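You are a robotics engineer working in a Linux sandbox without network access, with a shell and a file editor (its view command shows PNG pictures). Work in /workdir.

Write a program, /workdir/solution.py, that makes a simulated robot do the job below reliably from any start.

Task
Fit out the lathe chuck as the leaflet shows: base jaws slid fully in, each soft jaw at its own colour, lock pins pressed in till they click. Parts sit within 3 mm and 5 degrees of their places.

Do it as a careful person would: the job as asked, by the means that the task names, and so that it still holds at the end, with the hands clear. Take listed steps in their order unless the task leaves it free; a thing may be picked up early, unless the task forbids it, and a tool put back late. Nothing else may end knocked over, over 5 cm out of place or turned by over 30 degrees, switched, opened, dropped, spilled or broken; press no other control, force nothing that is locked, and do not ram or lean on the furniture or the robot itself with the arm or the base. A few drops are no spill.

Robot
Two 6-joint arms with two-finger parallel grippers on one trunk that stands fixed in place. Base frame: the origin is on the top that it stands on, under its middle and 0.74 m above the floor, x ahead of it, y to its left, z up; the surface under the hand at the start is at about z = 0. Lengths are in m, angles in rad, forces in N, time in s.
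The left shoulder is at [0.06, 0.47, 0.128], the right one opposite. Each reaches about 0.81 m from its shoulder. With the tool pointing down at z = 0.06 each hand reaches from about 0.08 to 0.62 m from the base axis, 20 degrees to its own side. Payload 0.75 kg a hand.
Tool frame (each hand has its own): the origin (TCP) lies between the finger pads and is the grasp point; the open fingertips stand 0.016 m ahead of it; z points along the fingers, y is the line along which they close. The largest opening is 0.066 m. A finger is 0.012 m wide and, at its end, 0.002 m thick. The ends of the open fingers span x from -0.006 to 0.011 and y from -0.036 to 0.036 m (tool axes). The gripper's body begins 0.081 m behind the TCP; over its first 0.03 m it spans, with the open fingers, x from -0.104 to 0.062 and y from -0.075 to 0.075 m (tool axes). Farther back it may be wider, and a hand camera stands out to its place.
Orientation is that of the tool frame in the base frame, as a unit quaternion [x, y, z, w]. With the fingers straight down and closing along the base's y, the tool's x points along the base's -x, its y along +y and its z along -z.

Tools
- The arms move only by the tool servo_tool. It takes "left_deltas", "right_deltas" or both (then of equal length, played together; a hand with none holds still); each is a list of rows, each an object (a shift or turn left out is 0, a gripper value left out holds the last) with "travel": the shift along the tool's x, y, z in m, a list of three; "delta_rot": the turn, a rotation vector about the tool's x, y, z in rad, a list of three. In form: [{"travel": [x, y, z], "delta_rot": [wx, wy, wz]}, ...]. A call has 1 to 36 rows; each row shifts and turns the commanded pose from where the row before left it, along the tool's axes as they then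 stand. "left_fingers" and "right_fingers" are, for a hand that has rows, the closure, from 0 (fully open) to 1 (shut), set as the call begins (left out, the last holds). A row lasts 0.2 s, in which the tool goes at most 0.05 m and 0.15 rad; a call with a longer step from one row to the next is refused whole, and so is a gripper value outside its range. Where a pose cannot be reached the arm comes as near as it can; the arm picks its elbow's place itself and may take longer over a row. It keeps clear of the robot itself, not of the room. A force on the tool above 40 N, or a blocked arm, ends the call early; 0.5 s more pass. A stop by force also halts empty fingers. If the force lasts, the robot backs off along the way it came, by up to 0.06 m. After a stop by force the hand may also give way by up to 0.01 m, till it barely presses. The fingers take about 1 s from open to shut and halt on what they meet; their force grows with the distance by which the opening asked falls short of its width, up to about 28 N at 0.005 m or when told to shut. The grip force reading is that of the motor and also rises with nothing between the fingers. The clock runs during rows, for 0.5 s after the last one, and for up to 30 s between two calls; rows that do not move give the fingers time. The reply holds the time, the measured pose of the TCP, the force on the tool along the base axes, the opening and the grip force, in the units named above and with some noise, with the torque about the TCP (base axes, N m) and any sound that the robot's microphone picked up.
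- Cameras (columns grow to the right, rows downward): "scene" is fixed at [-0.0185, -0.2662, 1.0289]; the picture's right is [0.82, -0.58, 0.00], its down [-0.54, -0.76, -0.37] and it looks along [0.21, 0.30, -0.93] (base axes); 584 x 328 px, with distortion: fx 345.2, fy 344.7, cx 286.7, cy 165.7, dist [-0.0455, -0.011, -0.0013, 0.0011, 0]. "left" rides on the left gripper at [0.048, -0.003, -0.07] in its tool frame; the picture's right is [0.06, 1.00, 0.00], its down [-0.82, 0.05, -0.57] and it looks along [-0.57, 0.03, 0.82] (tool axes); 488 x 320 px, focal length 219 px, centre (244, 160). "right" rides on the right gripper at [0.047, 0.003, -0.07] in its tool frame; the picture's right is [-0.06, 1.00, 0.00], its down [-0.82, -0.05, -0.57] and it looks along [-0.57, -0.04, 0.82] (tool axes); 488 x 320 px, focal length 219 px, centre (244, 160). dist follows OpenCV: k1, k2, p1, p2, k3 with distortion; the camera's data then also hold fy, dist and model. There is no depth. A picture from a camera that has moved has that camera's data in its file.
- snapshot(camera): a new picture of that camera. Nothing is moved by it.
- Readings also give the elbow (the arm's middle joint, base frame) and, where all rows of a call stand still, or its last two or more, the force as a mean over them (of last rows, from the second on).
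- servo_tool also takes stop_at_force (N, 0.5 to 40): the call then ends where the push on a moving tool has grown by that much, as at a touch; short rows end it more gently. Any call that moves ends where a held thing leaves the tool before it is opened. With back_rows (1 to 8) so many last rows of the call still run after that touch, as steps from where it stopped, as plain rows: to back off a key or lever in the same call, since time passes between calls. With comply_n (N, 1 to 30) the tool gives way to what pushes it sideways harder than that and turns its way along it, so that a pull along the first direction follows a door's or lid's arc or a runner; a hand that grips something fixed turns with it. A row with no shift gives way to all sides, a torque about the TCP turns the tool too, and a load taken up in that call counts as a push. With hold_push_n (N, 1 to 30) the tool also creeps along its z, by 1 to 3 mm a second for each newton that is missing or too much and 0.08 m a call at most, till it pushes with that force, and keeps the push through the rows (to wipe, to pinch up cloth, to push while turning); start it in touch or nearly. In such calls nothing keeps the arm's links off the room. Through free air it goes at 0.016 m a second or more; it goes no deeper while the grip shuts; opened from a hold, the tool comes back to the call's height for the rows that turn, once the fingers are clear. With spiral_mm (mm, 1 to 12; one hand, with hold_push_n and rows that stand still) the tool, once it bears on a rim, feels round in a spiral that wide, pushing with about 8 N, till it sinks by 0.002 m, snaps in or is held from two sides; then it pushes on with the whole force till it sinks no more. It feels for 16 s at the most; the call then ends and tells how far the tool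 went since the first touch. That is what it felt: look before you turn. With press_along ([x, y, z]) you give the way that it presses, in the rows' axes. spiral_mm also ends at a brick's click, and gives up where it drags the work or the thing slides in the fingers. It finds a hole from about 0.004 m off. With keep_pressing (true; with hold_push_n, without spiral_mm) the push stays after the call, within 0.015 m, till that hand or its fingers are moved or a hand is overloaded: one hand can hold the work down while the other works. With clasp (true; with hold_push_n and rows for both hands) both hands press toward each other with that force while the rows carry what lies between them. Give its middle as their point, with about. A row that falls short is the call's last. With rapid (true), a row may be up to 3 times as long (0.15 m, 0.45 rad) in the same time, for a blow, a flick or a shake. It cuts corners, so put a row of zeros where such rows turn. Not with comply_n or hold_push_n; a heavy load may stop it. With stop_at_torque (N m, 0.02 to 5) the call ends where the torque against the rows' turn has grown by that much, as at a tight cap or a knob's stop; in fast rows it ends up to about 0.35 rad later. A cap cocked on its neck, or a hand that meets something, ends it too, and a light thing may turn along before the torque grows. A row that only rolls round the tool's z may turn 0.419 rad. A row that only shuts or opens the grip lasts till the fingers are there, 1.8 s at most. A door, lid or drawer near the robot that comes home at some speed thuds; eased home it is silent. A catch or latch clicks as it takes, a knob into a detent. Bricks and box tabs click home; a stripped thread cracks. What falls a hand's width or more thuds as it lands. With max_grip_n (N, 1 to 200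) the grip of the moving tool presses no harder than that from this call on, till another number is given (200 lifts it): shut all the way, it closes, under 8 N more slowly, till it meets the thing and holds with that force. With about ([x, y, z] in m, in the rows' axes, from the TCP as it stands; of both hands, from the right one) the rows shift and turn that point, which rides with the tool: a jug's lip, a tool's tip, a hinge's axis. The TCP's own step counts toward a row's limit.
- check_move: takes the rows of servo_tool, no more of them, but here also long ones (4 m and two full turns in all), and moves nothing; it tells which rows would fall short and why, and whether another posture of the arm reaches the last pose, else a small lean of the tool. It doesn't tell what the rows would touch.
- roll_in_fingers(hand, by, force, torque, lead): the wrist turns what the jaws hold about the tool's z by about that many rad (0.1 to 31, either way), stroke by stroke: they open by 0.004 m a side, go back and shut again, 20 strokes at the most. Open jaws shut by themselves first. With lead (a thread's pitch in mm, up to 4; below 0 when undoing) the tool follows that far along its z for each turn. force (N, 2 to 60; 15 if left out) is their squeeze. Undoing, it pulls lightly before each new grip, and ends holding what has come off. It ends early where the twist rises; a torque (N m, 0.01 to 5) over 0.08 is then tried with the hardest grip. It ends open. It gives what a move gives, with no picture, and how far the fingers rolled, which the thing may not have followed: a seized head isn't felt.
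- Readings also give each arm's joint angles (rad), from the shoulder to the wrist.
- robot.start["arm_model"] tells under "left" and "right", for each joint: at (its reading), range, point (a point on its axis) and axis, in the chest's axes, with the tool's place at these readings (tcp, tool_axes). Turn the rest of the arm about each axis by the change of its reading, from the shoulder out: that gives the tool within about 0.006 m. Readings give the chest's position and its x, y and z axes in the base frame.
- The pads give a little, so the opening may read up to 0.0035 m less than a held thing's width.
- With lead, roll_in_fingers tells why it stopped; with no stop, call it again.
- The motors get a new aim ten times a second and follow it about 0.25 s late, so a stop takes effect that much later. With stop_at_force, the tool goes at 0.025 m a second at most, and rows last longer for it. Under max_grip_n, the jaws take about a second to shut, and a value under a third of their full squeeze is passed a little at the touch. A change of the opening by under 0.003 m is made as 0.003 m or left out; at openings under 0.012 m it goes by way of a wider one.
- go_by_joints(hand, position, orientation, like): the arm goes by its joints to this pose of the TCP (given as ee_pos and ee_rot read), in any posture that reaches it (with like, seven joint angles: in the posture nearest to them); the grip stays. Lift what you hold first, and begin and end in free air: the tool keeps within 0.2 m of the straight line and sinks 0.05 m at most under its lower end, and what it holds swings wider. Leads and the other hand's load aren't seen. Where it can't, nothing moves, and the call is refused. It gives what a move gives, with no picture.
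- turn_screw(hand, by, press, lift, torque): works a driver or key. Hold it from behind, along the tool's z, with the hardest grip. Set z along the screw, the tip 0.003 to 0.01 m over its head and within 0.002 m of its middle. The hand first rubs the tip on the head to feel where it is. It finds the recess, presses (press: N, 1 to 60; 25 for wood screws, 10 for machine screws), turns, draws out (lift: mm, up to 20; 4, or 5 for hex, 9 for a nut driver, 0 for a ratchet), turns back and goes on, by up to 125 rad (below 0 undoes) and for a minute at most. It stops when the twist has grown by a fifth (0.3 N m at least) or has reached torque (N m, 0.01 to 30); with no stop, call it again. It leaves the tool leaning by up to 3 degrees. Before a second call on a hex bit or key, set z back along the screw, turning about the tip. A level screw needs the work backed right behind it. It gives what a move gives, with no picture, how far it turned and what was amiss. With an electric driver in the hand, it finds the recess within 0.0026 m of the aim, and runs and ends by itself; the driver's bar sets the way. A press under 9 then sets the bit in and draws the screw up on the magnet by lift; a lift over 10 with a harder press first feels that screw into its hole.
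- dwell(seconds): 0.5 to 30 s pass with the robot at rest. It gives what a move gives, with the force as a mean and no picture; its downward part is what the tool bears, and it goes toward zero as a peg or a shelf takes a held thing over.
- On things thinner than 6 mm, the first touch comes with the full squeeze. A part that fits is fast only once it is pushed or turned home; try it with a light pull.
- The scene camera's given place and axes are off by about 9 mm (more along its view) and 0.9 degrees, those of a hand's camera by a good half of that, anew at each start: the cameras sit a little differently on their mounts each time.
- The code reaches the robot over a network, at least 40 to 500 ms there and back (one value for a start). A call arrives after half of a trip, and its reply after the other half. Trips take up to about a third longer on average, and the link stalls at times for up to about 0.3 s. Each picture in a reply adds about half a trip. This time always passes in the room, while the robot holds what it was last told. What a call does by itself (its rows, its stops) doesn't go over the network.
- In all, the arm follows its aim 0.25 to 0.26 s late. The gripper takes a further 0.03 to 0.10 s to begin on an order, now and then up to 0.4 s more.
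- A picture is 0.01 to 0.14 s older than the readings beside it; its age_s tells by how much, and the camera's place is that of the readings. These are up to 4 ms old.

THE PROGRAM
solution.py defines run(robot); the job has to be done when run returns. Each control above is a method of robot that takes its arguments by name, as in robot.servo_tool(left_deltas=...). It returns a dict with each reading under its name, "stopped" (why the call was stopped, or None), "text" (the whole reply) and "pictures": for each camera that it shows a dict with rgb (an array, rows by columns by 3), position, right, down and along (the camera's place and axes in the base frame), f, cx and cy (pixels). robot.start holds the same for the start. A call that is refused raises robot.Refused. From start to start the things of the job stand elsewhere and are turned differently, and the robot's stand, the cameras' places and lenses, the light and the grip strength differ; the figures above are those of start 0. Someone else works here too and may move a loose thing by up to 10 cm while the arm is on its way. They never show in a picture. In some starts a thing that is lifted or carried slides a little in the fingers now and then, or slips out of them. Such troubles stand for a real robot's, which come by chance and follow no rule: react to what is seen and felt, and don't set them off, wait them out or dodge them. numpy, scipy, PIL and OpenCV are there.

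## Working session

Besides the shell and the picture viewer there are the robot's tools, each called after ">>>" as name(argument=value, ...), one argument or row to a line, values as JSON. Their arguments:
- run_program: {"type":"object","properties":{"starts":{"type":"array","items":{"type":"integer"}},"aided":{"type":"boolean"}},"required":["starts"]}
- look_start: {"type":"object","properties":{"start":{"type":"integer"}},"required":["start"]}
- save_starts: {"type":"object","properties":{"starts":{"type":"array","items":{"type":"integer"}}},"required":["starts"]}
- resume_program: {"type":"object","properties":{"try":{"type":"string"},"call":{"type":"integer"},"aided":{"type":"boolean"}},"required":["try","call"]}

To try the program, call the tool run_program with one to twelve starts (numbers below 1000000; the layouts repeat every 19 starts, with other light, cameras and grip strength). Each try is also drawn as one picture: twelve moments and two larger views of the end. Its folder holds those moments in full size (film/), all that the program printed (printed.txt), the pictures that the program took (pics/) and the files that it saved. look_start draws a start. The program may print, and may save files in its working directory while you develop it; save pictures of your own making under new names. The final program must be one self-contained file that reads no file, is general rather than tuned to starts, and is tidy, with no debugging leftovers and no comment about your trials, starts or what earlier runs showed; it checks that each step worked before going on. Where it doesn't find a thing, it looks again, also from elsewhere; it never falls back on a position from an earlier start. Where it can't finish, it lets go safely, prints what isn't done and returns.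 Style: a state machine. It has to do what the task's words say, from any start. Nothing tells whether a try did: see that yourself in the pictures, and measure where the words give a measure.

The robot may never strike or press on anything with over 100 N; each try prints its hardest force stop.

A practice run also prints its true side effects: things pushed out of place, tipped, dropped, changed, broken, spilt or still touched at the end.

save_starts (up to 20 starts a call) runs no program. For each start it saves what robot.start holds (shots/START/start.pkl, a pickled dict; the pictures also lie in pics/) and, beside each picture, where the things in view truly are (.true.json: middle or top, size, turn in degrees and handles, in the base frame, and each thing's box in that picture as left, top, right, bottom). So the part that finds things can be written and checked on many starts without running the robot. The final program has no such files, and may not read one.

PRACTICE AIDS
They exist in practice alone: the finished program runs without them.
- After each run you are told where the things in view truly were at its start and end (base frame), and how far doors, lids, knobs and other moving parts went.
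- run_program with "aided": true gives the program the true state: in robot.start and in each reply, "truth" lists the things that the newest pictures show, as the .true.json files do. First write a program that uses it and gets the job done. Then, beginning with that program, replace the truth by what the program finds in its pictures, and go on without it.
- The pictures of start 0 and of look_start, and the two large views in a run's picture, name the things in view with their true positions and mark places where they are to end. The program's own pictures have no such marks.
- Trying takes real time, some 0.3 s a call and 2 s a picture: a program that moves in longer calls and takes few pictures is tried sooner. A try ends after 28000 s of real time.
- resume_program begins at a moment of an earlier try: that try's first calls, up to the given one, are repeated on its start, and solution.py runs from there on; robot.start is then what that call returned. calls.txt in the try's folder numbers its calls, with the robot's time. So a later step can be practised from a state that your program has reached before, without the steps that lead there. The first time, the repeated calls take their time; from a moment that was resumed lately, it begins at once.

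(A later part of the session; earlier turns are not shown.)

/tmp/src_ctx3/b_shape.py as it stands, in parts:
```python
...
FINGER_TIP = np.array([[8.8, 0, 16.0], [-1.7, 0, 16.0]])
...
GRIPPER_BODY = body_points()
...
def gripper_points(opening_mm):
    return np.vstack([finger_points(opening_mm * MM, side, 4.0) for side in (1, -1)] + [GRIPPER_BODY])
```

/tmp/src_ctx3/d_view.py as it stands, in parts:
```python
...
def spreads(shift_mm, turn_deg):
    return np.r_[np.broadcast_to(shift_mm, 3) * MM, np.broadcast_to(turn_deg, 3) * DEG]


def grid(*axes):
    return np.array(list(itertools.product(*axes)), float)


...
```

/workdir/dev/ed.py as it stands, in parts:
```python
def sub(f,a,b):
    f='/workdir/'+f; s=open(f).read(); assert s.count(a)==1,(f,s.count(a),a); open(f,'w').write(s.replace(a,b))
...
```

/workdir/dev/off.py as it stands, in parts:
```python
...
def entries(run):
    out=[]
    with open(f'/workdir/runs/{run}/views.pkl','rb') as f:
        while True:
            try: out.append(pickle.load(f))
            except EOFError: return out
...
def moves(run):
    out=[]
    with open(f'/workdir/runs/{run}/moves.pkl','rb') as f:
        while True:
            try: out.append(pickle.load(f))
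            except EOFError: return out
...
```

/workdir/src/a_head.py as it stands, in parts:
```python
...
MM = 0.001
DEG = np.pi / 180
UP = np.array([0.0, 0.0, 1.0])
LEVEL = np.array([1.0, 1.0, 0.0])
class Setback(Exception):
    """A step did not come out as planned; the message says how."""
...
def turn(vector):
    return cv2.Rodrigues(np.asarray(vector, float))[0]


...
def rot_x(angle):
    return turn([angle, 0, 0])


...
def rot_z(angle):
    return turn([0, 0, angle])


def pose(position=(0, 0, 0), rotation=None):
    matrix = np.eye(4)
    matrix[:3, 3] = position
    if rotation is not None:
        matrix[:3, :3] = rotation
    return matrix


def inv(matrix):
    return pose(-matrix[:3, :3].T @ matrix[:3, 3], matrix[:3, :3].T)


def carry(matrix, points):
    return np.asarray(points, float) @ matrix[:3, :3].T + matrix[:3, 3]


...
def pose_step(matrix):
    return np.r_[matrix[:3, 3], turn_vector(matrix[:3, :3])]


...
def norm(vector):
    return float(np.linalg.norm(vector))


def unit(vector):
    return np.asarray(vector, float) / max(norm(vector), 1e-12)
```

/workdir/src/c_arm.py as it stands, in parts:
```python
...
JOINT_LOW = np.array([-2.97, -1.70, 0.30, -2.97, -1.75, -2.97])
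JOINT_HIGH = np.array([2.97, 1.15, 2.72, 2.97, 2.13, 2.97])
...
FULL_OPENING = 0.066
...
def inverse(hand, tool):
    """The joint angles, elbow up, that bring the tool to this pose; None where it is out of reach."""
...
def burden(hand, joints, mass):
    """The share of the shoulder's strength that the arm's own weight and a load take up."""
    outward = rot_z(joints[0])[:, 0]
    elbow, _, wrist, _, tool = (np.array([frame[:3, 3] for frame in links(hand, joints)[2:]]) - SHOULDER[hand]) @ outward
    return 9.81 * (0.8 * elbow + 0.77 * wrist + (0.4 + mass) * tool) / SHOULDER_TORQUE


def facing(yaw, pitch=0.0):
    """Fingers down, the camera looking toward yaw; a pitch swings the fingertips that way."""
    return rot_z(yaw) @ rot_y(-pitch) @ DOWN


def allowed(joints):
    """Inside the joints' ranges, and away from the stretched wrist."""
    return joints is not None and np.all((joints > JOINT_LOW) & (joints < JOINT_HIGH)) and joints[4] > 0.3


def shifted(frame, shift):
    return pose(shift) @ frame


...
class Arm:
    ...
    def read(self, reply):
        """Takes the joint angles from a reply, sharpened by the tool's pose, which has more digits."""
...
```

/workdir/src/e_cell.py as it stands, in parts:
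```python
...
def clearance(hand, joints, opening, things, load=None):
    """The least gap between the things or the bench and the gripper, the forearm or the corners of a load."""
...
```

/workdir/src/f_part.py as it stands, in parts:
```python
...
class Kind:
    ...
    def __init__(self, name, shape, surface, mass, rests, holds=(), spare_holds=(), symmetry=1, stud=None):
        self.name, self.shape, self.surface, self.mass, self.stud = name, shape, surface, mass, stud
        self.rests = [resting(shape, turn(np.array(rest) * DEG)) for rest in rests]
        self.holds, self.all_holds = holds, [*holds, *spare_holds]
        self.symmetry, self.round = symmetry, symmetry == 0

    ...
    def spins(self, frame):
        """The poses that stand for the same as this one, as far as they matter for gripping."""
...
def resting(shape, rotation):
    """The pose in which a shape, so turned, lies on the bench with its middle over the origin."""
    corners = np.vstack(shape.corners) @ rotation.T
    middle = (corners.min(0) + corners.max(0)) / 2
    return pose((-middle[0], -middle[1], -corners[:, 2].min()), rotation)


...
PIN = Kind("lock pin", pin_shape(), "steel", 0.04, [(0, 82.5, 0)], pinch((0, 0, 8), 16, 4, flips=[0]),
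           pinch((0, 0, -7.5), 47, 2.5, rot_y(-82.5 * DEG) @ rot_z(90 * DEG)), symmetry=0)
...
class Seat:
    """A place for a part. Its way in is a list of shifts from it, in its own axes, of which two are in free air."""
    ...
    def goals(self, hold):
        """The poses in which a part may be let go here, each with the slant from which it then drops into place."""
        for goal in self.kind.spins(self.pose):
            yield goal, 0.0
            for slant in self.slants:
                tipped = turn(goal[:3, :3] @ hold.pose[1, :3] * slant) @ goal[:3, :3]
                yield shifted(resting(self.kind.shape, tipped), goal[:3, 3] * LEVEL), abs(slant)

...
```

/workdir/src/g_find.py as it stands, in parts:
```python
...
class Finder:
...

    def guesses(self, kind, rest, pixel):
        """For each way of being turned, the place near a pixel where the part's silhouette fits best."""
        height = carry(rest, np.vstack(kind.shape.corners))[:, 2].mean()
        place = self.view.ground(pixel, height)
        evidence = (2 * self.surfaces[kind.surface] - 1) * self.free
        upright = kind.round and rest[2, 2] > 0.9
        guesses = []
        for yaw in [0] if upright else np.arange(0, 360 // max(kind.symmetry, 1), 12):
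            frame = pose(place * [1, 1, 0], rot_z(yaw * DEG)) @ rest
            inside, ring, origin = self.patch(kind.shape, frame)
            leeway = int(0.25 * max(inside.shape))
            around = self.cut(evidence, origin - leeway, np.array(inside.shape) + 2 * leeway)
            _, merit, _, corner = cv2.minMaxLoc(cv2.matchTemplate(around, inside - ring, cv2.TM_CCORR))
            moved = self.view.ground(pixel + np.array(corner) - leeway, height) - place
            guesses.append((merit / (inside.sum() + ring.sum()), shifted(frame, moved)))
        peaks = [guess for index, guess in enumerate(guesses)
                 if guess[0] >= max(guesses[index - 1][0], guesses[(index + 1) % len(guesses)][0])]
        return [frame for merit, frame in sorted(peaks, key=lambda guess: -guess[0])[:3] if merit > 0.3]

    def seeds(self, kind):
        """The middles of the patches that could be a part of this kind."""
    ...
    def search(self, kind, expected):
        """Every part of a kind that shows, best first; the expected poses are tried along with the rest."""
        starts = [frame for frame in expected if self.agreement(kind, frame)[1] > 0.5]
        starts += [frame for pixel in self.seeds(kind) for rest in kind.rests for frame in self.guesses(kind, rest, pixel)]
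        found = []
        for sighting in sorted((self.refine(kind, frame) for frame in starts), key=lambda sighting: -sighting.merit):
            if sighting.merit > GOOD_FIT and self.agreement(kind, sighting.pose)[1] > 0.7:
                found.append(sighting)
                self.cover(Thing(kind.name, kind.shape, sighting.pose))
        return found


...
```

```bash
cd /workdir && cat src/j_job.py; cat dev/log.py dev/mk.sh dev/off.py dev/ed.py dev/v.py
```

```text
# ---------------------------------------------------------------- the job, as a state machine

PATIENCE = 10
HOME = 1.4 * MM
FEELERS = np.array([(0, 0), (0, 0), (1.8, 0), (-1.8, 0), (0, 1.5), (0, -1.5), (3.5, 0), (-3.5, 0), (0, 3), (0, -3)]) * MM


class Job(Workplace):
    """Each state is a method that does one thing, checks it, and returns the next state."""

    def __init__(self, robot):
        super().__init__(robot)
        self.steps = []
        self.arm, self.seat, self.move = self.arms[0], None, None
        self.drift = np.eye(4)
        self.inspected = False

    # ---- finding things

    def get_bearings(self):
        left, right = self.arms
        self.find_own_fingers(right)
        self.park(right)
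        self.find_own_fingers(left)
        self.first_sight(left)
        sightings = []
        for arm in self.arms:
            self.use(arm)
            self.sight_chuck(arm, sightings)
        self.steps = chuck_seats(self.chuck.pose, self.slots)
        return self.survey

    def survey(self):
        views = []
        x, y, _ = BENCH.T
        for arm in self.arms[::-1]:
            for view in self.survey_views(arm, 1.0 * ((y * arm.side > -0.01) & (np.abs(y) < 0.46) & (x > -0.01) & (x < 0.46))):
                self.take_stock(view)
                views.append(view)
        leaflet = find_leaflet(views, self.chuck.pose)
        if leaflet is not None:
            self.leaflet.pose = leaflet
        return self.choose

    def search(self):
        """Looks for a part around where it last was, and then all over the bench."""
        part = min((part for part in self.parts if part.pose is None), key=lambda part: part.searches)
        part.searches += 1
        if part.last_place is not None and part.searches < 3:
            weights = np.exp(-0.5 * np.sum((BENCH - part.last_place)[:, :2] ** 2, axis=1) / 0.09 ** 2)
            arms = sorted(self.arms, key=lambda arm: norm(SHOULDER[arm.hand] - part.last_place))
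        else:
            weights = np.ones(len(BENCH))
            arms = self.arms if part.kind in (STOP, BASE_JAW) else self.arms[::-1]
        for arm in arms:
            for view in self.survey_views(arm, weights, 0.28 if part.searches % 2 else 0.22, 1.5):
                self.take_stock(view)
                if part.pose is not None:
                    part.searches = 0
                    return self.choose
        return self.choose

    # ---- deciding

    def choose(self):
        step = next((step for step in self.steps if not all(seat.done for seat in step)), None)
        if step is None:
            return self.finish if self.inspected else self.inspect
        seats = [seat for seat in step if not seat.done and seat.setbacks < PATIENCE]
        self.inspected, self.move = False, None
        for self.seat in seats:
            if self.seat.part:
                return self.press if self.seat.kind is PIN else self.push_home
        kinds = [seat.kind for seat in seats]
        if any(part.pose is None and part.searches < (4 if part.kind in kinds else 1) for part in self.parts):
            return self.search
        plans = []
        for seat in seats:
            parts = [part for part in self.parts if part.kind is seat.kind and not part.seat and part.pose is not None]
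            moves = [direct_move(self.arms, part, seat, self.obstacles(part)) for part in parts]
            if moves and min(move.cost for move in moves) > AWKWARD:
                moves += [relay_move(self.arms, part, seat, self.obstacles(part)) for part in parts]
            plans += [(seat, move) for move in sorted(moves, key=lambda move: move.cost)[:1] if move.cost < np.inf]
        if not plans:
            return self.finish
        self.seat, self.move = max(plans, key=lambda plan: plan[1].cost)
        self.arm = self.move.take.arm
        return self.approach

    # ---- taking a part

    def approach(self):
        _, part, take, _ = self.move
        self.stand_off(take)
        part.sharpness = 0.0
        if part not in self.take_stock(self.look(self.arm)):
            part.lose(part.last_place if part.pose is None else part.middle)
            raise Setback("the %s is not where it was" % part.name)
        start = min(part.kind.spins(part.pose), key=lambda start: norm(pose_step(inv(take.start) @ start)[3:]))
        self.move = self.move._replace(take=best_take(self.arm, part.kind, take.hold, start, self.obstacles(part)))
        if self.move.take.cost == np.inf or norm(pose_step(inv(take.start) @ start) / spreads(15, 15)) > 1:
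            return self.choose
        return self.grasp

    def stand_off(self, take):
        self.use(take.arm)
        self.travel(take.arm, inverse(take.arm.hand, backed(take.start @ inv(take.hold.pose), STANDOFF)), FULL_OPENING)

    def close_on(self, take):
        arm, tool = take.arm, take.start @ inv(take.hold.pose)
        arm.line(backed(tool, 0.6 * STANDOFF), opening=take.opening)
        arm.settle(backed(tool, 0.6 * STANDOFF), 1.2 * MM)
        if arm.line(tool, 5 * MM, stop_at_force=20):
            arm.settle(tool, 0.9 * MM)
        if norm(arm.tool[:3, 3] - tool[:3, 3]) > 4 * MM:
            raise Setback("the fingers met something on their way down")
        arm.set_opening(0)
        if abs(arm.opening - take.hold.width) > 4 * MM:
            raise Setback("the fingers did not close on the part")
        arm.hold = centred(inv(arm.tool) @ take.start, take.hold.pose)

    def grasp(self):
        _, part, take, _ = self.move
        self.close_on(take)
        self.arm.load, part.pose = part, None
        if not self.arm.line(shifted(self.arm.tool, LIFT * UP), 9 * MM):
            raise Setback("the %s did not come up" % part.name)
        return self.bring

    # ---- placing it

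    def tool_for(self, shift):
        """The tool's pose that has the held part that far from its goal."""
        return self.drift @ shifted(self.move.put.goal, shift) @ inv(self.arm.hold)

    def check_load(self):
        if self.arm.opening < self.move.take.hold.width - 5 * MM:
            raise Setback("the %s has slipped out" % self.arm.load.name)

    def sight_load(self):
        """Sees how the part lies in the fingers, and where its seat is."""
        arm, seat = self.arm, self.move.put.seat
        self.check_load()
        view = self.look(arm)
        arm.hold = find_held(view, arm.load.kind, arm.hold)
        if seat is self.seat:
            held = Thing(arm.load.name, arm.load.shape, view.tool @ arm.hold)
            self.drift = self.chuck_drift(view, held)
            if seat.under:
                self.judge(view, seat.under, self.drift, held)

    def bring(self):
        arm, seat = self.arm, self.move.put.seat
        self.drift = np.eye(4)
        joints = inverse(arm.hand, self.tool_for(seat.way_in[0]))
        if joints is None:
            raise Setback("%s is out of reach" % seat.name)
        self.travel(arm, joints)
        self.sight_load()
        arm.line(self.tool_for(seat.way_in[1] + seat.play()), 8 * MM)
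        self.sight_load()
        return self.insert

    def insert(self):
        """Takes the part in by stages. Where it is held up, it is drawn back; the next try aims a little aside."""
        arm, (_, seat, goal) = self.arm, self.move.put
        outward = unit(seat.way_in[-2] - seat.way_in[-1]) if seat.kind is not BASE_JAW or seat is not self.seat else seat.pose[:3, 0]
        first, second = FEELERS[seat.setbacks % len(FEELERS)]
        aside = seat.play() + second * goal[:3, 1] + first * (goal[:3, 0] if outward[2] > 0.5 else UP / 2)
        arm.settle(self.tool_for(seat.way_in[1] + aside), 0.6 * MM)
        for index, shift in enumerate(seat.way_in[2:], 3):
            last = index == len(seat.way_in)
            target = self.tool_for(shift + (seat.play() if last else aside))
            if seat.kind is PIN and seat is self.seat:
                forces, leeway = [0], 7 if last else 3
            else:
                forces, leeway = ([2 if outward[2] > 0.5 else 4, 6], 1.5) if last else ([0, 3], 3)
            for force in forces:
                arm.push(target, -force * outward, 3 * MM, stop_at_force=20)
                self.check_load()
                short = (arm.tool - target)[:3, 3] @ outward
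                if short < leeway * MM:
                    break
            if short > max(leeway, 3) * MM:
                back = (self.tool_for(seat.way_in[1]) - arm.tool)[:3, 3] @ outward
                arm.line(shifted(arm.tool, (back + 3 * MM) * outward), 5 * MM, free=False)
                raise Setback("%s is blocked" % seat.name)
        return self.release

    def let_go(self, arm):
        arm.set_opening(min(arm.opening + RELEASE + 2 * MM, FULL_OPENING))
        arm.load = None
        arm.line(backed(arm.tool, 0.55 * STANDOFF), 6 * MM)
        arm.line(backed(arm.tool, 0.45 * STANDOFF), opening=FULL_OPENING)

    def release(self):
        _, part, _, put = self.move
        if put.seat is self.seat:
            part.pose, part.seat, self.seat.part = inv(self.drift) @ self.arm.tool @ self.arm.hold, self.seat, part
        else:
            part.pose, part.sharpness = put.goal, 0.0
        self.let_go(self.arm)
        if part.seat:
            return self.check
        self.take_stock(self.look(self.arm))
        return self.choose

    def press(self):
        seat = self.seat
        arm, tool = best_press(self.arms, seat.pose[:3, 3] + seat.play() + PIN_HEAD * UP, self.obstacles(seat.part))
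        if arm is None:
            raise Setback("%s cannot be reached" % seat.name)
        self.arm = arm
        self.use(arm)
        self.travel(arm, inverse(arm.hand, shifted(tool, 55 * MM * UP)), 0)
        above = shifted(tool, (seat.part.pose[2, 3] - seat.pose[2, 3] + 6 * MM) * UP)
        arm.line(above, 8 * MM)
        arm.settle(above, 0.7 * MM)
        clicks = arm.clicks
        for force in (2, 7, 12, 20, 28):
            arm.push(tool, -force * (UP + 0.1 * seat.pose[:3, 0]), 3 * MM)
            proud = arm.tool[2, 3] - tool[2, 3]
            if proud < -3 * MM or (arm.clicks > clicks and force > 7):
                break
        arm.line(shifted(tool, 25 * MM * UP), 6 * MM)
        arm.line(shifted(tool, 55 * MM * UP), opening=FULL_OPENING)
        seat.clicked = seat.clicked or arm.clicks > clicks or abs(proud) < 2 * MM
        return self.check

    def push_home(self):
        """Takes hold of a jaw that stands out of its slot, and slides it all the way in."""
        seat, part = self.seat, self.seat.part
        found = takes(self.arms, part.kind, part.pose, self.obstacles(part))
        if not found:
            raise Setback("%s cannot be reached" % seat.name)
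        self.arm = found[0].arm
        self.stand_off(found[0])
        self.close_on(found[0])
        self.arm.push(seat.pose @ inv(self.arm.hold), -(4 + seat.setbacks) * seat.pose[:3, 0], 3 * MM, stop_at_force=25)
        self.let_go(self.arm)
        return self.check

    # ---- checking

    def judge(self, view, seat, drift, *held):
        """Notes how a seat's part sits, if the view shows it."""
        part = seat.part
        others = [Thing(thing.name, thing.shape, drift @ thing.pose) for thing in [self.chuck] + self.parts
                  if thing is self.chuck or thing.seat and thing is not part] + list(held)
        start = shifted(seat.pose, seat.play()) if seat.kind is PIN else seat.pose
        frame, sure = find_seated(view, seat.kind, drift @ start, others)
        if sure < 0.45:
            return False
        part.pose = inv(drift) @ frame
        x, _, z = carry(inv(seat.pose), part.pose[:3, 3])
        seat.done = seat.clicked and z < 3.5 * MM if seat.kind is PIN else seat.kind is STOP or x < HOME
        if seat.kind in SOFT_JAWS.values():
            seat.under.part.pose = shifted(seat.under.pose, max(x, 0) * seat.pose[:3, 0])
        return True

    def check(self):
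        seat, was = self.seat, self.seat.part.pose
        for view in itertools.chain([self.look(self.arm)], self.views_of(self.arm, seat.pose[:3, 3], 2)):
            if self.judge(view, seat, self.chuck_drift(view)):
                if not seat.done and norm(seat.part.pose[:3, 3] - was[:3, 3]) < 5 * MM and seat.kind is not PIN:
                    seat.setbacks += 1
                return self.choose
        seat.part.lose(seat.pose[:3, 3])
        raise Setback("%s is not in its place" % seat.name)

    def inspect(self):
        """Looks over the finished chuck once more."""
        unseen = self.steps[0] + self.steps[2] + self.steps[3]
        for view in self.views_of(self.arm, self.chuck.pose[:3, 3] + 30 * MM * UP, 4):
            drift = self.chuck_drift(view)
            unseen = [seat for seat in unseen if not self.judge(view, seat, drift)]
            if not unseen:
                break
        self.inspected = True
        return self.choose

    # ---- setbacks and the end

    def recover(self):
        arm = self.arm
        part = arm.load
        if part and arm.opening > self.move.take.hold.width - 5 * MM:
            return self.bring if self.seat.setbacks < PATIENCE else self.finish
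        if part:
            arm.load, place = None, (arm.tool @ arm.hold)[:3, 3]
            part.lose(place)
            if self.move.put.seat is self.seat and norm(place - self.seat.pose[:3, 3]) < 75 * MM:
                part.pose, part.seat, self.seat.part = self.seat.pose, self.seat, part
                arm.line(backed(arm.tool, 0.4 * STANDOFF), 6 * MM)
                arm.line(backed(arm.tool, 0.4 * STANDOFF), opening=FULL_OPENING)
                return self.check
        if clearance(arm.hand, arm.joints, FULL_OPENING, self.obstacles()) < 5 * MM or arm.tool[2, 3] < 50 * MM:
            self.let_go(arm)
        return self.choose if self.steps else self.get_bearings

    def finish(self):
        for arm in self.arms:
            self.park(arm)
        missing = [seat.name for step in self.steps for seat in step if not seat.done]
        print("Not done: %s." % ", ".join(missing) if missing else "The chuck is fitted out.")
        return None


def centred(seen, planned):
    """The hold that results when the fingers close on a part: squared up and centred between them."""
    step = pose_step(seen @ inv(planned))
    return step_pose(step * [1, 0, 1, 0, 1, 0]) @ planned


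import pickle, time, sys
np.set_printoptions(precision=1, suppress=True, linewidth=190)
LIMIT=6; LOG=[]; TAG=['']; CALLS=[0]; VERB=[1]
class Counting:
    def __init__(s,r): s.r=r; s.start=r.start; s.Refused=r.Refused
    def __getattr__(s,n):
        f=getattr(s.r,n)
        def g(**k):
            rep=f(**k); CALLS[0]+=1
            extra=[l for l in rep['text'].split('\n') if l and not l.startswith(('left_','right_','chest','clock','left joints','right joints'))] if n!='snapshot' else []
            extra=[l for l in extra if not l.startswith('stops so far')]
            if extra: print('      #',CALLS[0],' '.join(extra)[:260])
            if n!='snapshot': pickle.dump((CALLS[0],k,{a:b for a,b in rep.items() if a not in('pictures','truth')},{a.hand:(a.aim.copy(),a.sag.copy(),a.offsets.copy()) for a in JOB[0].arms}),open('moves.pkl','ab'))
            return rep
        return g
def look(self,arm):
    rep=self.robot.snapshot(camera=arm.hand); pic=rep['pictures'][arm.hand]
    e=dict(i=len(LOG),tag=TAG[0],hand=arm.hand,pic=pic,reading=arm.reading.copy(),opening=arm.opening,offsets=arm.offsets.copy(),mount=arm.mount.copy(),truth=rep.get('truth'),clock=arm.reply['clock'],
           load=arm.load and arm.load.name,hold=None if arm.hold is None else arm.hold.copy(),chuck=self.chuck.pose,slots=self.slots,parts=[(p.name,None if p.pose is None else p.pose.copy(),p.seat and p.seat.name) for p in self.parts],leaflet=self.leaflet.pose,call=CALLS[0],
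           seat=self.seat and self.seat.name,part=self.move and self.parts.index(self.move.part))
    LOG.append(e); pickle.dump(e,open('views.pkl','ab'))
    return View(arm,pic)
Workplace.look=look
ARMKEYS=('offsets','mount','finger_mount','aim','sag','doubt')
def dump(J):
    d=dict(arms=[{k:copy.deepcopy(getattr(a,k)) for k in ARMKEYS} for a in J.arms],chuck=J.chuck.pose,slots=J.slots,leaflet=J.leaflet.pose,
           parts=[(p.pose,p.sharpness,p.seat and p.seat.name) for p in J.parts],places=[p.last_place for p in J.parts],done=[(s.done,s.clicked) for st in J.steps for s in st],last=[{k:v for k,v in a.reply.items() if k!='pictures'} for a in J.arms])
    pickle.dump(d,open(f'state{CALLS[0]}.pkl','wb'))
def restore(J,d):
    for a,v in zip(J.arms,d['arms']): a.__dict__.update(v)
    J.chuck.pose,J.slots,J.leaflet.pose=d['chuck'],d['slots'],d['leaflet']; J.steps=chuck_seats(J.chuck.pose,J.slots); seats=[s for st in J.steps for s in st]
    for s,dn in zip(seats,d['done']): s.done,s.clicked=dn if type(dn)==tuple else (dn,False)
    for p,pl in zip(J.parts,d.get('places',[])): p.last_place=pl
    for p,(T,sh,sn) in zip(J.parts,d['parts']):
        p.pose,p.sharpness=T,sh
        if sn: p.seat=[s for s in seats if s.name==sn][0]; p.seat.part=p
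S1=spreads(1,1)
def pitch_of(T): return np.degrees(np.arctan2(T[2,0],-T[2,2]))
_sl=Job.sight_load
def sight_load(self):
    h=self.arm.hold; r=_sl(self); g=self.move.put.goal
    print('    sight',len(LOG)-1,'hold',pose_step(inv(h)@self.arm.hold)/S1,'drift',(pose_step(inv(g)@self.drift@g)/S1)[:3]); return r
Job.sight_load=sight_load
_judge=Job.judge
def judge(self,view,seat,drift,*h):
    r=_judge(self,view,seat,drift,*h); print('    judge',len(LOG)-1,seat.name,r,carry(inv(seat.pose),seat.part.pose[:3,3])/MM if r else '',seat.done); return r
Job.judge=judge
_follow=Arm.follow; JOB=[None]
def follow(self,path,opening=None,free=True,**k):
    T0=self.tool; r=_follow(self,path,opening,free,**k); J=JOB[0]
    m=(self.tool[:3,3]-forward(self.hand,path[-1])[:3,3])/MM
    if free and r and norm(m)>6: print('    BIG MISS',CALLS[0],m,'q',np.degrees(path[-1]),'err',np.degrees(self.joints-path[-1]),'sag',np.degrees(self.sag))
    if not free:
        want=forward(self.hand,path[-1]); seat=J.move.put.seat if J.move else J.seat
        at=carry(inv(J.drift@seat.pose),(self.tool@self.hold)[:3,3] if TAG[0]!='press' else carry(self.tool,[0.0035,0,0.016])-[0,0,PIN_HEAD])
        print('    push',CALLS[0],'from',carry(inv(J.drift@seat.pose),(T0@self.hold)[:3,3])/MM if TAG[0]=='insert' else '','at',at/MM,'miss',(self.tool[:3,3]-want[:3,3])/MM,'F',np.array(self.reply[self.hand+'_ft_force']),'w %.1f'%(self.opening/MM))
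    return r
Arm.follow=follow
def drive(robot,resume=None):
    if resume:
        robot.start['pictures']={h:dict(position=[0,0,0],right=[1,0,0],down=[0,1,0],along=[0,0,1]) for h in SHOULDER}
        d=pickle.load(open(resume,'rb')); CALLS[0]=int(resume.split('state')[-1][:-4])
        robot.start.update({k:v for k,v in max(d['last'],key=lambda r:r['clock']).items() if k not in robot.start})
    J=JOB[0]=Job(Counting(robot)); state=J.get_bearings; notes=[]; out=sys.stdout; sys.stdout=open('log.txt','w',buffering=1)
    if resume: restore(J,d); state=J.choose
    try:
      while state:
        TAG[0]=state.__name__; t0=time.process_time(); now=lambda:f"{CALLS[0]} v{len(LOG)} t={max(a.reply['clock'] for a in J.arms):.0f}"
        if TAG[0]=='choose': dump(J)
        if TAG[0] in ('search','press','push_home','inspect','recover','finish'): print(now(),TAG[0],J.seat and J.seat.name)
        if TAG[0] in ('search','push_home'): notes.append(TAG[0])
        try: nxt=state()
        except (Setback,robot.Refused) as e:
            print(now(),'SETBACK in',TAG[0],e); notes.append(f'[{CALLS[0]} {TAG[0]}: {e}]'[:90]); nxt=J.recover
            if J.seat: J.seat.setbacks+=1
            if sum(n[0]=='[' for n in notes)>LIMIT: break
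        if TAG[0]=='choose' and nxt and nxt.__name__=='approach':
            m=J.move; print(f"{now()} {J.seat.name}{'' if m.put.seat is J.seat else ' RELAY'}: {m.take.arm.hand} cost {m.cost:.1f} {m.take.cost:.1f}+{m.put.cost:.1f} pitch {-pitch_of(m.take.start@inv(m.take.hold.pose)):.0f}>{-pitch_of(m.put.goal@inv(m.take.hold.pose)):.0f} cpu {time.process_time()-t0:.1f}")
            if m.put.seat is not J.seat: notes.append('relay')
        if TAG[0]=='grasp': a=J.arm; print('    grasp w %.1f'%(a.opening/MM),pose_step(a.hold@inv(J.move.take.hold.pose))/S1)
        state=nxt
        if notes.count('search')>LIMIT+1: break
    finally:
        sys.stdout=out; print(''.join('+' if s.done else '-' for st in J.steps for s in st),*notes)
#!/bin/bash
# dev build; optional arg: state file to resume from
cd /workdir
( cat src/*.py dev/log.py; echo; echo "def run(robot):"; if [ -n "$1" ]; then echo "    drive(robot,'/workdir/runs/$1.pkl')"; else echo "    drive(robot)"; fi ) > solution.py
python3 -m py_compile solution.py
# offline helpers: loads the src parts
import glob,pickle,json,sys,time
for _f in sorted(glob.glob('/workdir/src/[a-z]_*.py')): exec(compile(open(_f).read(),_f,'exec'))
np.set_printoptions(precision=2, suppress=True, linewidth=190)
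class FakeRobot:
    def __init__(s,start): s.start=start
def arms_of(start):
    r=FakeRobot(start); return {h:Arm(r,h) for h in ('left','right')}
def shot(n): return pickle.load(open(f'/workdir/shots/{n}/start.pkl','rb'))
def draw(v,items=(),sc=2,box=None,gm=0.8,text='',mask=False,at=None):
    im=(255*np.clip(v.rgb[:,:,::-1],0,1)**gm).astype(np.uint8); im=cv2.resize(im,None,fx=sc,fy=sc,interpolation=cv2.INTER_CUBIC); c=None
    if mask:
        for k in cv2.findContours(np.uint8(v.fingers),cv2.RETR_LIST,cv2.CHAIN_APPROX_NONE)[0]: cv2.polylines(im,[np.int32((k+.5)*sc)],True,(255,0,255),1)
    for it,col in zip(items,itertools.cycle([(0,255,0),(0,255,255),(255,0,255),(255,255,0)])):
        s,T=it[:2]; _,uv,_=v.outline(s,T,it[2] if len(it)>2 else (),masked=len(s.firsts)>0); uv=(uv+.5)*sc-.5
        for u in uv:
            if np.abs(u).max()<1e4: cv2.circle(im,(int(u[0]*16),int(u[1]*16)),12,col,-1,cv2.LINE_AA,4)
        if c is None and len(uv): c=(uv.min(0)+uv.max(0))/2
    if box:
        c=np.array(im.shape[1::-1])/2 if c is None else c
        if at is not None: c=v.project(at)*sc
        c=np.clip(c,box/2,np.array(im.shape[1::-1])-box/2); im=im[int(c[1]-box/2):int(c[1]-box/2)+box,int(c[0]-box/2):int(c[0]-box/2)+box]
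    im=im[::-1,::-1].copy(); cv2.putText(im,text,(3,14),0,0.5,(0,0,255),1,cv2.LINE_AA); return im
def sheet(ims,cols,out='/workdir/view/a.png'):
    ims=list(ims)
    while len(ims)%cols: ims.append(np.zeros_like(ims[0]))
    cv2.imwrite(out,np.vstack([np.hstack(ims[i:i+cols]) for i in range(0,len(ims),cols)]))
def entries(run):
    out=[]
    with open(f'/workdir/runs/{run}/views.pkl','rb') as f:
        while True:
            try: out.append(pickle.load(f))
            except EOFError: return out
class A0: pass
def view_of(e,cal=None):
    a=A0(); a.hand=e['hand']; a.reading=e['reading']; a.opening=e['opening']; a.offsets,a.mount=cal[a.hand] if cal else (e['offsets'],e['mount']); v=View(a,e['pic']); v.e=e; return v
def dataset(run,tags):
    end=pickle.load(open(f'/workdir/runs/{run}/end.pkl','rb')); return [view_of(e,end['cal']) for e in entries(run) if e['tag'] in tags],end
RUNS=['010_start0']+['011_start%d'%n for n in (1,4,5,13,16,17)]
KINDS={k.name:k for k in [STAND,STOP,BASE_JAW,PIN,*SOFT_JAWS.values()]}
def show(run,idx,cols=3,sc=1,overlay=True,box=None):
    E=entries(run); ims=[]
    for i in idx:
        e=E[i]; v=view_of(e); items=[]
        if overlay:
            th=[Thing(p[0],KINDS[p[0]].shape,p[1]) for p in e['parts'] if p[1] is not None]
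            if e['load']: th=[Thing('l',KINDS[e['load']].shape,v.tool@e['hold'])]+th
            if e['chuck'] is not None: th.append(Thing('c',CHUCK,e['chuck']))
            items=[(t.shape,t.pose,[o for o in th if o is not t]) for t in th if carry(inv(v.camera),t.pose[:3,3])[2]>0.02]
        ims.append(draw(v,items,sc,box,text=f"{i} {e['tag']} {e.get('seat') or ''}",at=carry(v.tool,[0,0,0.025]) if box else None))
    sheet(ims,cols)
def job_from(path):
    exec(open('/workdir/dev/log.py').read().split("ARMKEYS=")[0].split("def look(")[0],globals())
    g=open('/workdir/dev/log.py').read(); exec(g[g.index('def restore('):g.index('S1=spreads')],globals())
    d=pickle.load(open(f'/workdir/runs/{path}.pkl','rb')); st=dict(max(d['last'],key=lambda r:r['clock'])); st['pictures']={h:dict(position=[0,0,0],right=[1,0,0],down=[0,1,0],along=[0,0,1]) for h in SHOULDER}
    J=Job(FakeRobot(st)); restore(J,d); return J
def moves(run):
    out=[]
    with open(f'/workdir/runs/{run}/moves.pkl','rb') as f:
        while True:
            try: out.append(pickle.load(f))
            except EOFError: return out
def qread(rep,h):
    s=1 if h=='left' else -1
    return np.array(rep[h+'_joint angles'])[[0,1,3,4,5,6]]*[-s,1,1,-s,1,-s]
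def sub(f,a,b):
    f='/workdir/'+f; s=open(f).read(); assert s.count(a)==1,(f,s.count(a),a); open(f,'w').write(s.replace(a,b))
def between(f,a,z,b):
    f='/workdir/'+f; s=open(f).read(); i=s.index(a); j=s.index(z,i) if z else len(s); open(f,'w').write(s[:i]+b+s[j:])
exec(open('/workdir/dev/off.py').read())
a=sys.argv; o=dict(x.split('=') for x in a[3:])
show(a[1],[int(x) for x in a[2].split(',')],int(o.get('cols',3)),float(o.get('sc',1)),o.get('ov','1')=='1',int(o['box']) if 'box' in o else None)
```

```bash
cd /workdir && grep -h "^      #" runs/01[57]_*/log.txt | sed -E 's/^ +# [0-9]+ //; s/[0-9]+\.[0-9]+/N/g; s/[0-9]+/N/g' | cut -c1-170 | sort | uniq -c | sort -rn | head -14
cat > /tmp/d.py <<'E'
exec(open('/workdir/dev/off.py').read())
import os
for r in sorted(os.listdir('/workdir/runs')):
    if r[:3] not in('015','017'): continue
    try: M=moves(r); E=entries(r)
    except Exception as e: continue
    ch=[e['chuck'] for e in E if e['chuck'] is not None][-1]
    for c,k,rep,a in M:
        if rep['stopped'] and 'left the' in rep['text'] or rep['stopped'] and 'slip' in rep['text']:
            h='left' if 'left_deltas' in k else 'right'
            p=np.array(rep[h+'_ee_pos']); print(r,c,h,'r=%.0f z=%.0f w=%.1f'%(norm((p-ch[:3,3])[:2])/MM,p[2]/MM,rep[h+'_gripper_width']/MM),len(k[h+'_deltas']),rep['stopped'][:50])
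E
python3 /tmp/d.py
```

```text
    407 stops so far: N
     37 heard: snap
     14 right hand out of reach, approached as far as the arm can: row N (row N: the arm would meet the robot's body; short by N m and N rad)
      6 stopped in row N (left hand): the held thing left the tool; the commanded pose is now the measured one
      6 stopped in row N (left hand): the force on the tool changed by as much as was asked; the commanded pose now lies on the row's line, as far along as the tool got
      5 stopped in row N (right hand): the held thing left the tool; the commanded pose is now the measured one
      3 stops so far: N stopped in row N (left hand): the arm was blocked; the commanded pose is now the measured one
      1 stops so far: N stopped in row N (right hand): the arm was blocked; the commanded pose is now the measured one
      1 stops so far: N stopped in row N (left hand): the force on the tool changed by as much as was asked; the commanded pose now lies on the row's line, as far along as the to
      1 stopped in row N (right hand): the arm was blocked (hand on the robot's body); the commanded pose is now the measured one
      1 right hand out of reach, approached as far as the arm can: row N (row N: the arm would meet the robot's body; short by N m and N rad) stopped in row N (right hand): the a
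      1 heard: thud stops so far: N stopped in row N (right hand): the held thing left the tool; the commanded pose is now the measured one
017_start17 242 left r=206 z=70 w=0.0 7 stopped in row 7 (left hand): the held thing left 
017_start17 367 right r=338 z=143 w=0.0 26 stopped in row 5 (right hand): the held thing left
017_start18 209 right r=180 z=66 w=0.0 7 stopped in row 7 (right hand): the held thing left
017_start18 331 right r=347 z=158 w=0.0 36 stopped in row 12 (right hand): the held thing lef
017_start18 392 right r=171 z=152 w=0.0 31 stopped in row 11 (right hand): the held thing lef
017_start9 125 left r=131 z=134 w=0.0 28 stopped in row 26 (left hand): the held thing left
017_start9 191 right r=303 z=68 w=0.0 7 stopped in row 7 (right hand): the held thing left
```

```bash
cd /workdir && cat > src/h_plan.py <<'E'


# ---------------------------------------------------------------- planning how to take and place a part

Take = collections.namedtuple("Take", "cost arm hold start opening")
Put = collections.namedtuple("Put", "cost seat goal")
Move = collections.namedtuple("Move", "cost part take put")
STANDOFF = 50 * MM
LIFT = 45 * MM
RELEASE = 12 * MM
AWKWARD = 13
REGRIP = 10


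def backed(tool, distance):
    return tool @ pose((0, 0, -distance))


def tilt_cost(tool):
    return 10 * (1 + tool[2, 2]) + 12 * tool[2, 1] ** 2


def slant_cost(slant):
    return 4 * (slant / (24 * DEG)) ** 2 + (slant > 0)


def tightness(hold, opening=FULL_OPENING):
    return 2.0 * (opening - hold.width < 10 * MM)


def strain(hand, stations, things, mass=0.0):
    """How awkward a series of tool poses is, each with its opening and the room it needs; inf if it cannot be done."""
    postures, worst = [], 0.0
    for tool, _, _ in stations:
        joints = inverse(hand, tool) if tool[2, 2] < -0.3 else None
        if not allowed(joints) or postures and np.abs(joints - postures[-1]).max() > 0.8:
            return np.inf
        postures.append(joints)
    for joints, (tool, opening, needed) in zip(postures, stations):
        spare = clearance(hand, joints, min(opening, FULL_OPENING), things) - needed
        effort = burden(hand, joints, mass)
        if spare < 0 or effort > 1:
            return np.inf
        limits = np.exp(-np.minimum(joints - JOINT_LOW, JOINT_HIGH - joints) / 0.15).sum()
        worst = max(worst, 3 * limits + 2 * np.exp(-spare / (2 * MM)) + 2 * np.exp((0.3 - joints[4]) / 0.2)
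                    + 4 * np.exp((effort - 1) / 0.03))
    return worst + tilt_cost(stations[0][0])


def from_above(tool):
    """Whether the gripper comes down steeply enough, and stays above the bench."""
    return tool[2, 2] < -0.45 and abs(tool[2, 1]) < 0.58 and (GRIPPER_BODY @ tool[2, :3]).min() + tool[2, 3] > 6 * MM


def reaches_for(kind, frame, holds):
    """The holds that could be taken on a part at a pose, each with the spin that goes with it, most upright first."""
    found = [(start @ inv(hold.pose), hold, start) for start in kind.spins(frame) for hold in holds]
    return sorted((way for way in found if from_above(way[0])), key=lambda way: tilt_cost(way[0]))


def best_take(arm, kind, hold, start, things):
    """How a part at a pose is taken with a hold; the cost is inf if it cannot be."""
    tool = start @ inv(hold.pose)
    for opening in np.minimum(hold.width + np.array([14, 7]) * MM, FULL_OPENING):
        cost = strain(arm.hand, [(tool, opening, 1.0 * MM), (backed(tool, 0.4 * STANDOFF), opening, 3 * MM),
                                 (backed(tool, STANDOFF), FULL_OPENING, 5 * MM),
                                 (shifted(tool, LIFT * UP), hold.width, 4 * MM)], things, kind.mass)
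        if cost < np.inf:
            break
    failures = sum(norm(pose_step(inv(failed) @ tool) / spreads(20, 25)) < 1 for failed in arm.failed_grips)
    return Take(cost + tightness(hold, opening) + 3 * failures, arm, hold, start, opening)


def best_put(arm, hold, seat, things):
    """The best way of bringing a part, so held, to a seat; the cost is inf if there is none."""
    best = Put(np.inf, seat, None)
    for goal, slant in seat.goals(hold):
        last = goal @ inv(hold.pose)
        if last[2, 2] > -0.35 or abs(last[2, 1]) > 0.24 or tilt_cost(last) + slant_cost(slant) >= best.cost:
            continue
        tools = [shifted(last, shift) for shift in seat.way_in]
        stations = [(last, hold.width + RELEASE, 1.0 * MM), (backed(last, STANDOFF), FULL_OPENING, 4 * MM),
                    (tools[0], hold.width, 12 * MM)] + [(tool, hold.width, 1.5 * MM) for tool in tools[1:-1:2]]
        cost = strain(arm.hand, stations, things, seat.kind.mass) + slant_cost(slant)
        if seat.kind is PIN and seat.under and hold.pose[0, 2] > 0.3:
            cost += 8
        if cost < best.cost:
            best = Put(cost, seat, goal)
    return best


def direct_move(arms, part, seat, things):
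    """The best way of taking a part straight to a seat; its cost is inf if there is none."""
    puts, best = {}, Move(np.inf, part, None, None)
    for (tool, hold, start), arm in itertools.product(reaches_for(part.kind, part.pose, part.kind.holds), arms):
        key = arm, id(hold)
        if tilt_cost(tool) + (puts[key].cost if key in puts else 0) >= best.cost:
            continue
        take = best_take(arm, part.kind, hold, start, things)
        if take.cost < best.cost:
            if key not in puts:
                puts[key] = best_put(arm, hold, seat, things)
            cost = take.cost + puts[key].cost + 0.1 * norm(inverse(arm.hand, tool) - arm.joints)
            if cost < best.cost:
                best = Move(cost, part, take, puts[key])
    return best


def takes(arms, part, holds, things):
    """For each arm and hold, the best way of taking a part; best first."""
    found = [best_take(arm, part.kind, hold, start, things)
             for _, hold, start in reaches_for(part.kind, part.pose, holds) for arm in arms]
    found = sorted((take for take in found if take.cost < np.inf), key=lambda take: -take.cost)
    return sorted({(take.arm, id(take.hold)): take for take in found}.values(), key=lambda take: take.cost)


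def bench_seat(kind, rest, frame=np.eye(4), slanted=True):
    """A place on the bench for a part in a rest. A broad foot may be set down at a slant, and drops flat."""
    slants = np.array([12, -12, 24, -24] if rest is kind.rests[0] and kind is not PIN else []) * DEG
    way_in = np.array([(0, 0, 45), (0, 0, 12), (0, 0, 0)]) @ rest[:3, :3]
    return Seat("the bench", kind, frame @ rest, way_in, slants=slants if slanted else ())


def bench_places(near, things):
    """Free places on the bench, the roomiest and nearest first."""
    places = grid(np.arange(0.1, 0.44, 0.03), np.arange(-0.39, 0.4, 0.03), [0.012])
    room = np.min([thing.gaps(places) for thing in things], axis=0)
    merit = np.where(room > 48 * MM, np.minimum(room, 0.1) - 0.15 * np.linalg.norm(places - near, axis=1), -np.inf)
    while merit.max() > -np.inf:
        place = places[merit.argmax()]
        merit[np.linalg.norm(places - place, axis=1) < 70 * MM] = -np.inf
        yield place * LEVEL


def bench_seats(kind, rest, place, slanted):
    yaws = [0] if kind.round and abs(rest[2, 2]) > 0.9 else range(0, 360, 30)
    return [bench_seat(kind, rest, pose(place, rot_z(yaw * DEG)), slanted) for yaw in yaws]


@functools.lru_cache(maxsize=None)
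def righting_costs(kind):
    """For each hold, about what it costs to get a part that is so held into its usual rest, by way of other rests."""
    def cost(seat, hold):
        tools = [(goal @ inv(hold.pose), slant) for goal, slant in seat.goals(hold)]
        return min([tilt_cost(tool) + slant_cost(slant) + tightness(hold) for tool, slant in tools
                    if from_above(tool) and abs(tool[2, 1]) < 0.24
                    and carry(tool, gripper_points(round(hold.width / MM)))[:, 2].min() > MM], default=np.inf)

    taking, putting = (np.array([[cost(bench_seat(kind, rest, slanted=slanted), hold) for hold in kind.all_holds]
                                 for rest in kind.rests]) for slanted in (False, True))
    left = np.r_[0, np.full(len(kind.rests) - 1, np.inf)]
    for _ in kind.rests:
        onward = (putting + left[:, None]).min(0) + REGRIP
        left[1:] = (taking + onward).min(1)[1:]
    return onward


def relay_move(arms, part, seat, things):
    """The best way of laying a part down elsewhere, or another way up, so that it can be gripped anew for its seat."""
    kind, best = part.kind, Move(np.inf, part, None, None)
    firsts = takes(arms, part, kind.all_holds, things)
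    if not firsts:
        return best
    stages = [(kind.rests[0], kind.holds, {(arm, id(hold)): best_put(arm, hold, seat, things).cost
                                           for arm in arms for hold in kind.holds})]
    if part.fallen:
        righting = {(arm, id(hold)): cost + 6 for arm in arms for hold, cost in zip(kind.all_holds, righting_costs(kind))}
        stages += [(rest, kind.all_holds, righting) for rest in kind.rests[1:]]
    for count, place in enumerate(bench_places(part.middle, things)):
        for rest, holds, onward in stages:
            for spot in bench_seats(kind, rest, place, part.fallen):
                seconds = sorted(((onward[arm, id(hold)] + tilt_cost(tool), arm, hold, start) for arm in arms
                                  for tool, hold, start in reaches_for(kind, spot.pose, holds)), key=lambda way: way[0])[:8]
                second = min([onward[arm, id(hold)] + best_take(arm, kind, hold, start, things).cost
                              for least, arm, hold, start in seconds if least < best.cost], default=np.inf)
                for take in firsts:
                    if take.cost + second < best.cost:
                        put = best_put(take.arm, take.hold, spot, things)
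                        if take.cost + put.cost + second < best.cost:
                            best = Move(take.cost + put.cost + second, part, take, put)
        if best.cost < 9 + 2 * count or count >= 3 and best.cost < np.inf:
            break
    return best


def aside_put(arm, kind, hold, things):
    """The best way of laying a held part down anywhere on the bench; None if there is none."""
    for rest in kind.rests:
        for place in itertools.islice(bench_places(arm.tool[:3, 3], things), 6):
            put = min((best_put(arm, hold, spot, things) for spot in bench_seats(kind, rest, place, True)),
                      key=lambda put: put.cost)
            if put.cost < AWKWARD:
                return put
    return None


def best_press(arms, point, things, drag=np.zeros(3), rolls=(0,)):
    """The cost, the arm and the tool's pose that best bring the shut fingertips down on a point and drag them on."""
    best = np.inf, None, None
    for roll, pitch, yaw, arm in itertools.product(rolls, (0, 10, -10, 20, -20, 30, -30, 40), range(0, 360, 30), arms):
        rotation = facing(yaw * DEG, pitch * DEG) @ rot_x(roll * DEG)
        tip = (FINGER_TIP.mean(0) + [np.clip(0.3 * pitch, -4, 4), 0, 0]) * MM
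        tool = pose(point - rotation @ tip, rotation)
        if tilt_cost(tool) < best[0]:
            stations = [(shifted(tool, shift), opening, room * MM) for shift, opening, room in (
                (-3 * MM * UP, 0, 1), (drag, 0, 1), (20 * MM * UP, 0, 1), (55 * MM * UP, FULL_OPENING, 8))]
            cost = strain(arm.hand, stations, things)
            cost += 0 if cost == np.inf else 0.2 * norm(inverse(arm.hand, tool) - arm.joints)
            best = min(best, (cost, arm, tool), key=lambda way: way[0])
    return best


def best_nudge(arms, part, things):
    """The arm, the tool's pose and the drag that best get a part away from what it lies against."""
    points = carry(part.pose, part.shape.points)
    top = points[points[:, 2] > points[:, 2].max() - 1.5 * MM].mean(0)

    def room(drag):
        gaps = np.min([thing.gaps(points + share * drag + 2 * MM * UP) for thing in things for share in (0.2, 1)], axis=0)
        return gaps.min() + 0.2 * gaps.mean()

    drags = sorted((rot_z(yaw * DEG)[:, 0] * 25 * MM for yaw in range(0, 360, 15)), key=room, reverse=True)
    for drag in drags[part.nudges % 3:12]:
        for behind in (3, 1.5, 0):
            _, arm, tool = best_press(arms, top - behind * MM * unit(drag), things, drag, (0, 20, -20))
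            if arm:
                return arm, tool, drag
    raise Setback("the %s lies where the fingers cannot get at it" % part.name)
E
python3 - <<'E'
exec(open('/workdir/dev/ed.py').read())
sub('src/f_part.py','''        self.rests = [resting(shape, turn(np.array(rest) * DEG)) for rest in rests]''','''        self.rests = [resting(shape, turn(np.array(rest) * DEG)) for rest in rests]''')
sub('src/g_find.py','''for pixel in self.seeds(kind) for rest in kind.rests for frame in self.guesses(kind, rest, pixel)]''','''for pixel in self.seeds(kind) for frame in self.guesses(kind, pixel)]''')
sub('src/g_find.py','''    def guesses(self, kind, rest, pixel):
        """For each way of being turned, the place near a pixel where the part's silhouette fits best."""
''','''    def guesses(self, kind, pixel):
        """For each way of being turned, the place near a pixel where the part's silhouette fits best."""
        rest = kind.rests[0]
''')
E
git -C /workdir log --oneline 2>/dev/null | head -3; diff <(cat /tmp/src_ctx3/f_part.py) src/f_part.py | grep "^<" | head -40
```

```text
<     """What all parts of one sort share: shape, surface, how they can lie on the bench and how they can be held."""
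<     def __init__(self, name, shape, surface, rests, holds=(), symmetry=1, stud=None):
<         self.name, self.shape, self.surface, self.stud = name, shape, surface, stud
<         self.rests, self.holds, self.symmetry = rests, holds, symmetry
<         self.round = symmetry == 0
<         """The resting pose that is nearest to this one."""
<         rest = max(self.rests, key=lambda rest: -abs(rest[2, 2] - frame[2, 2]) if self.round else rest[2, :3] @ frame[2, :3])
<         axis = int(np.argmin(np.abs(rest[2, :3]) + (2 * self.round * (abs(rest[2, 2]) < 0.9), self.round, 0)))
<         laid = pose(rotation=rot_z(np.arctan2(frame[1, axis], frame[0, axis]) - np.arctan2(rest[1, axis], rest[0, axis]))) @ rest
<         return shifted(laid, (frame - laid)[:3, 3] * [1, 1, 0])
< def pinch(point, width, depth, flips=(0, 180), rotation=None):
<     """The holds that close along y on a point, with the fingertips that far beyond it; all in mm and degrees."""
<     return [Hold(pad @ inv(pose(np.array(point) * MM, rotation) @ pose(rotation=facing(flip, pitch))), width * MM)
<             for flip, pitch in grid(flips, np.arange(0, 360, 7.5)) * DEG]
< STOP = Kind("work stop", stop_shape(), "brass", [pose()], pinch((0, 0, 29), 19.5, 6, [0]), symmetry=0)
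< BASE_JAW = Kind("base jaw", base_jaw_shape(), "black", [pose()], pinch((1, 0, 25.5), 21, 6),
<                 stud=np.array([19.1, 0, 39.0]) * MM)
< SOFT_JAWS = {colour: Kind(colour + " soft jaw", soft_jaw_shape(), colour, [pose()], pinch((4, 0, 13), 30, 6))
< PIN = Kind("lock pin", pin_shape(), "steel", [resting(pin_shape(), rot_y(82.5 * DEG))],
<            pinch((0, 0, 8), 16, 4, [0]) + pinch((0, 0, -7.5), 47, 2.5, rotation=rot_y(-82.5 * DEG) @ rot_z(90 * DEG)),
<            symmetry=0)
< STAND = Kind("pin stand", stand_shape(), "black", [pose()], symmetry=2)
<         self.sharpness, self.searches = 0.0, 0
<     def lose(self, place):
<         self.last_place = place
<     def __init__(self, name, kind, frame, way_in, under=None):
<         self.name, self.kind, self.pose, self.under = name, kind, frame, under
<         self.setbacks = 0
```

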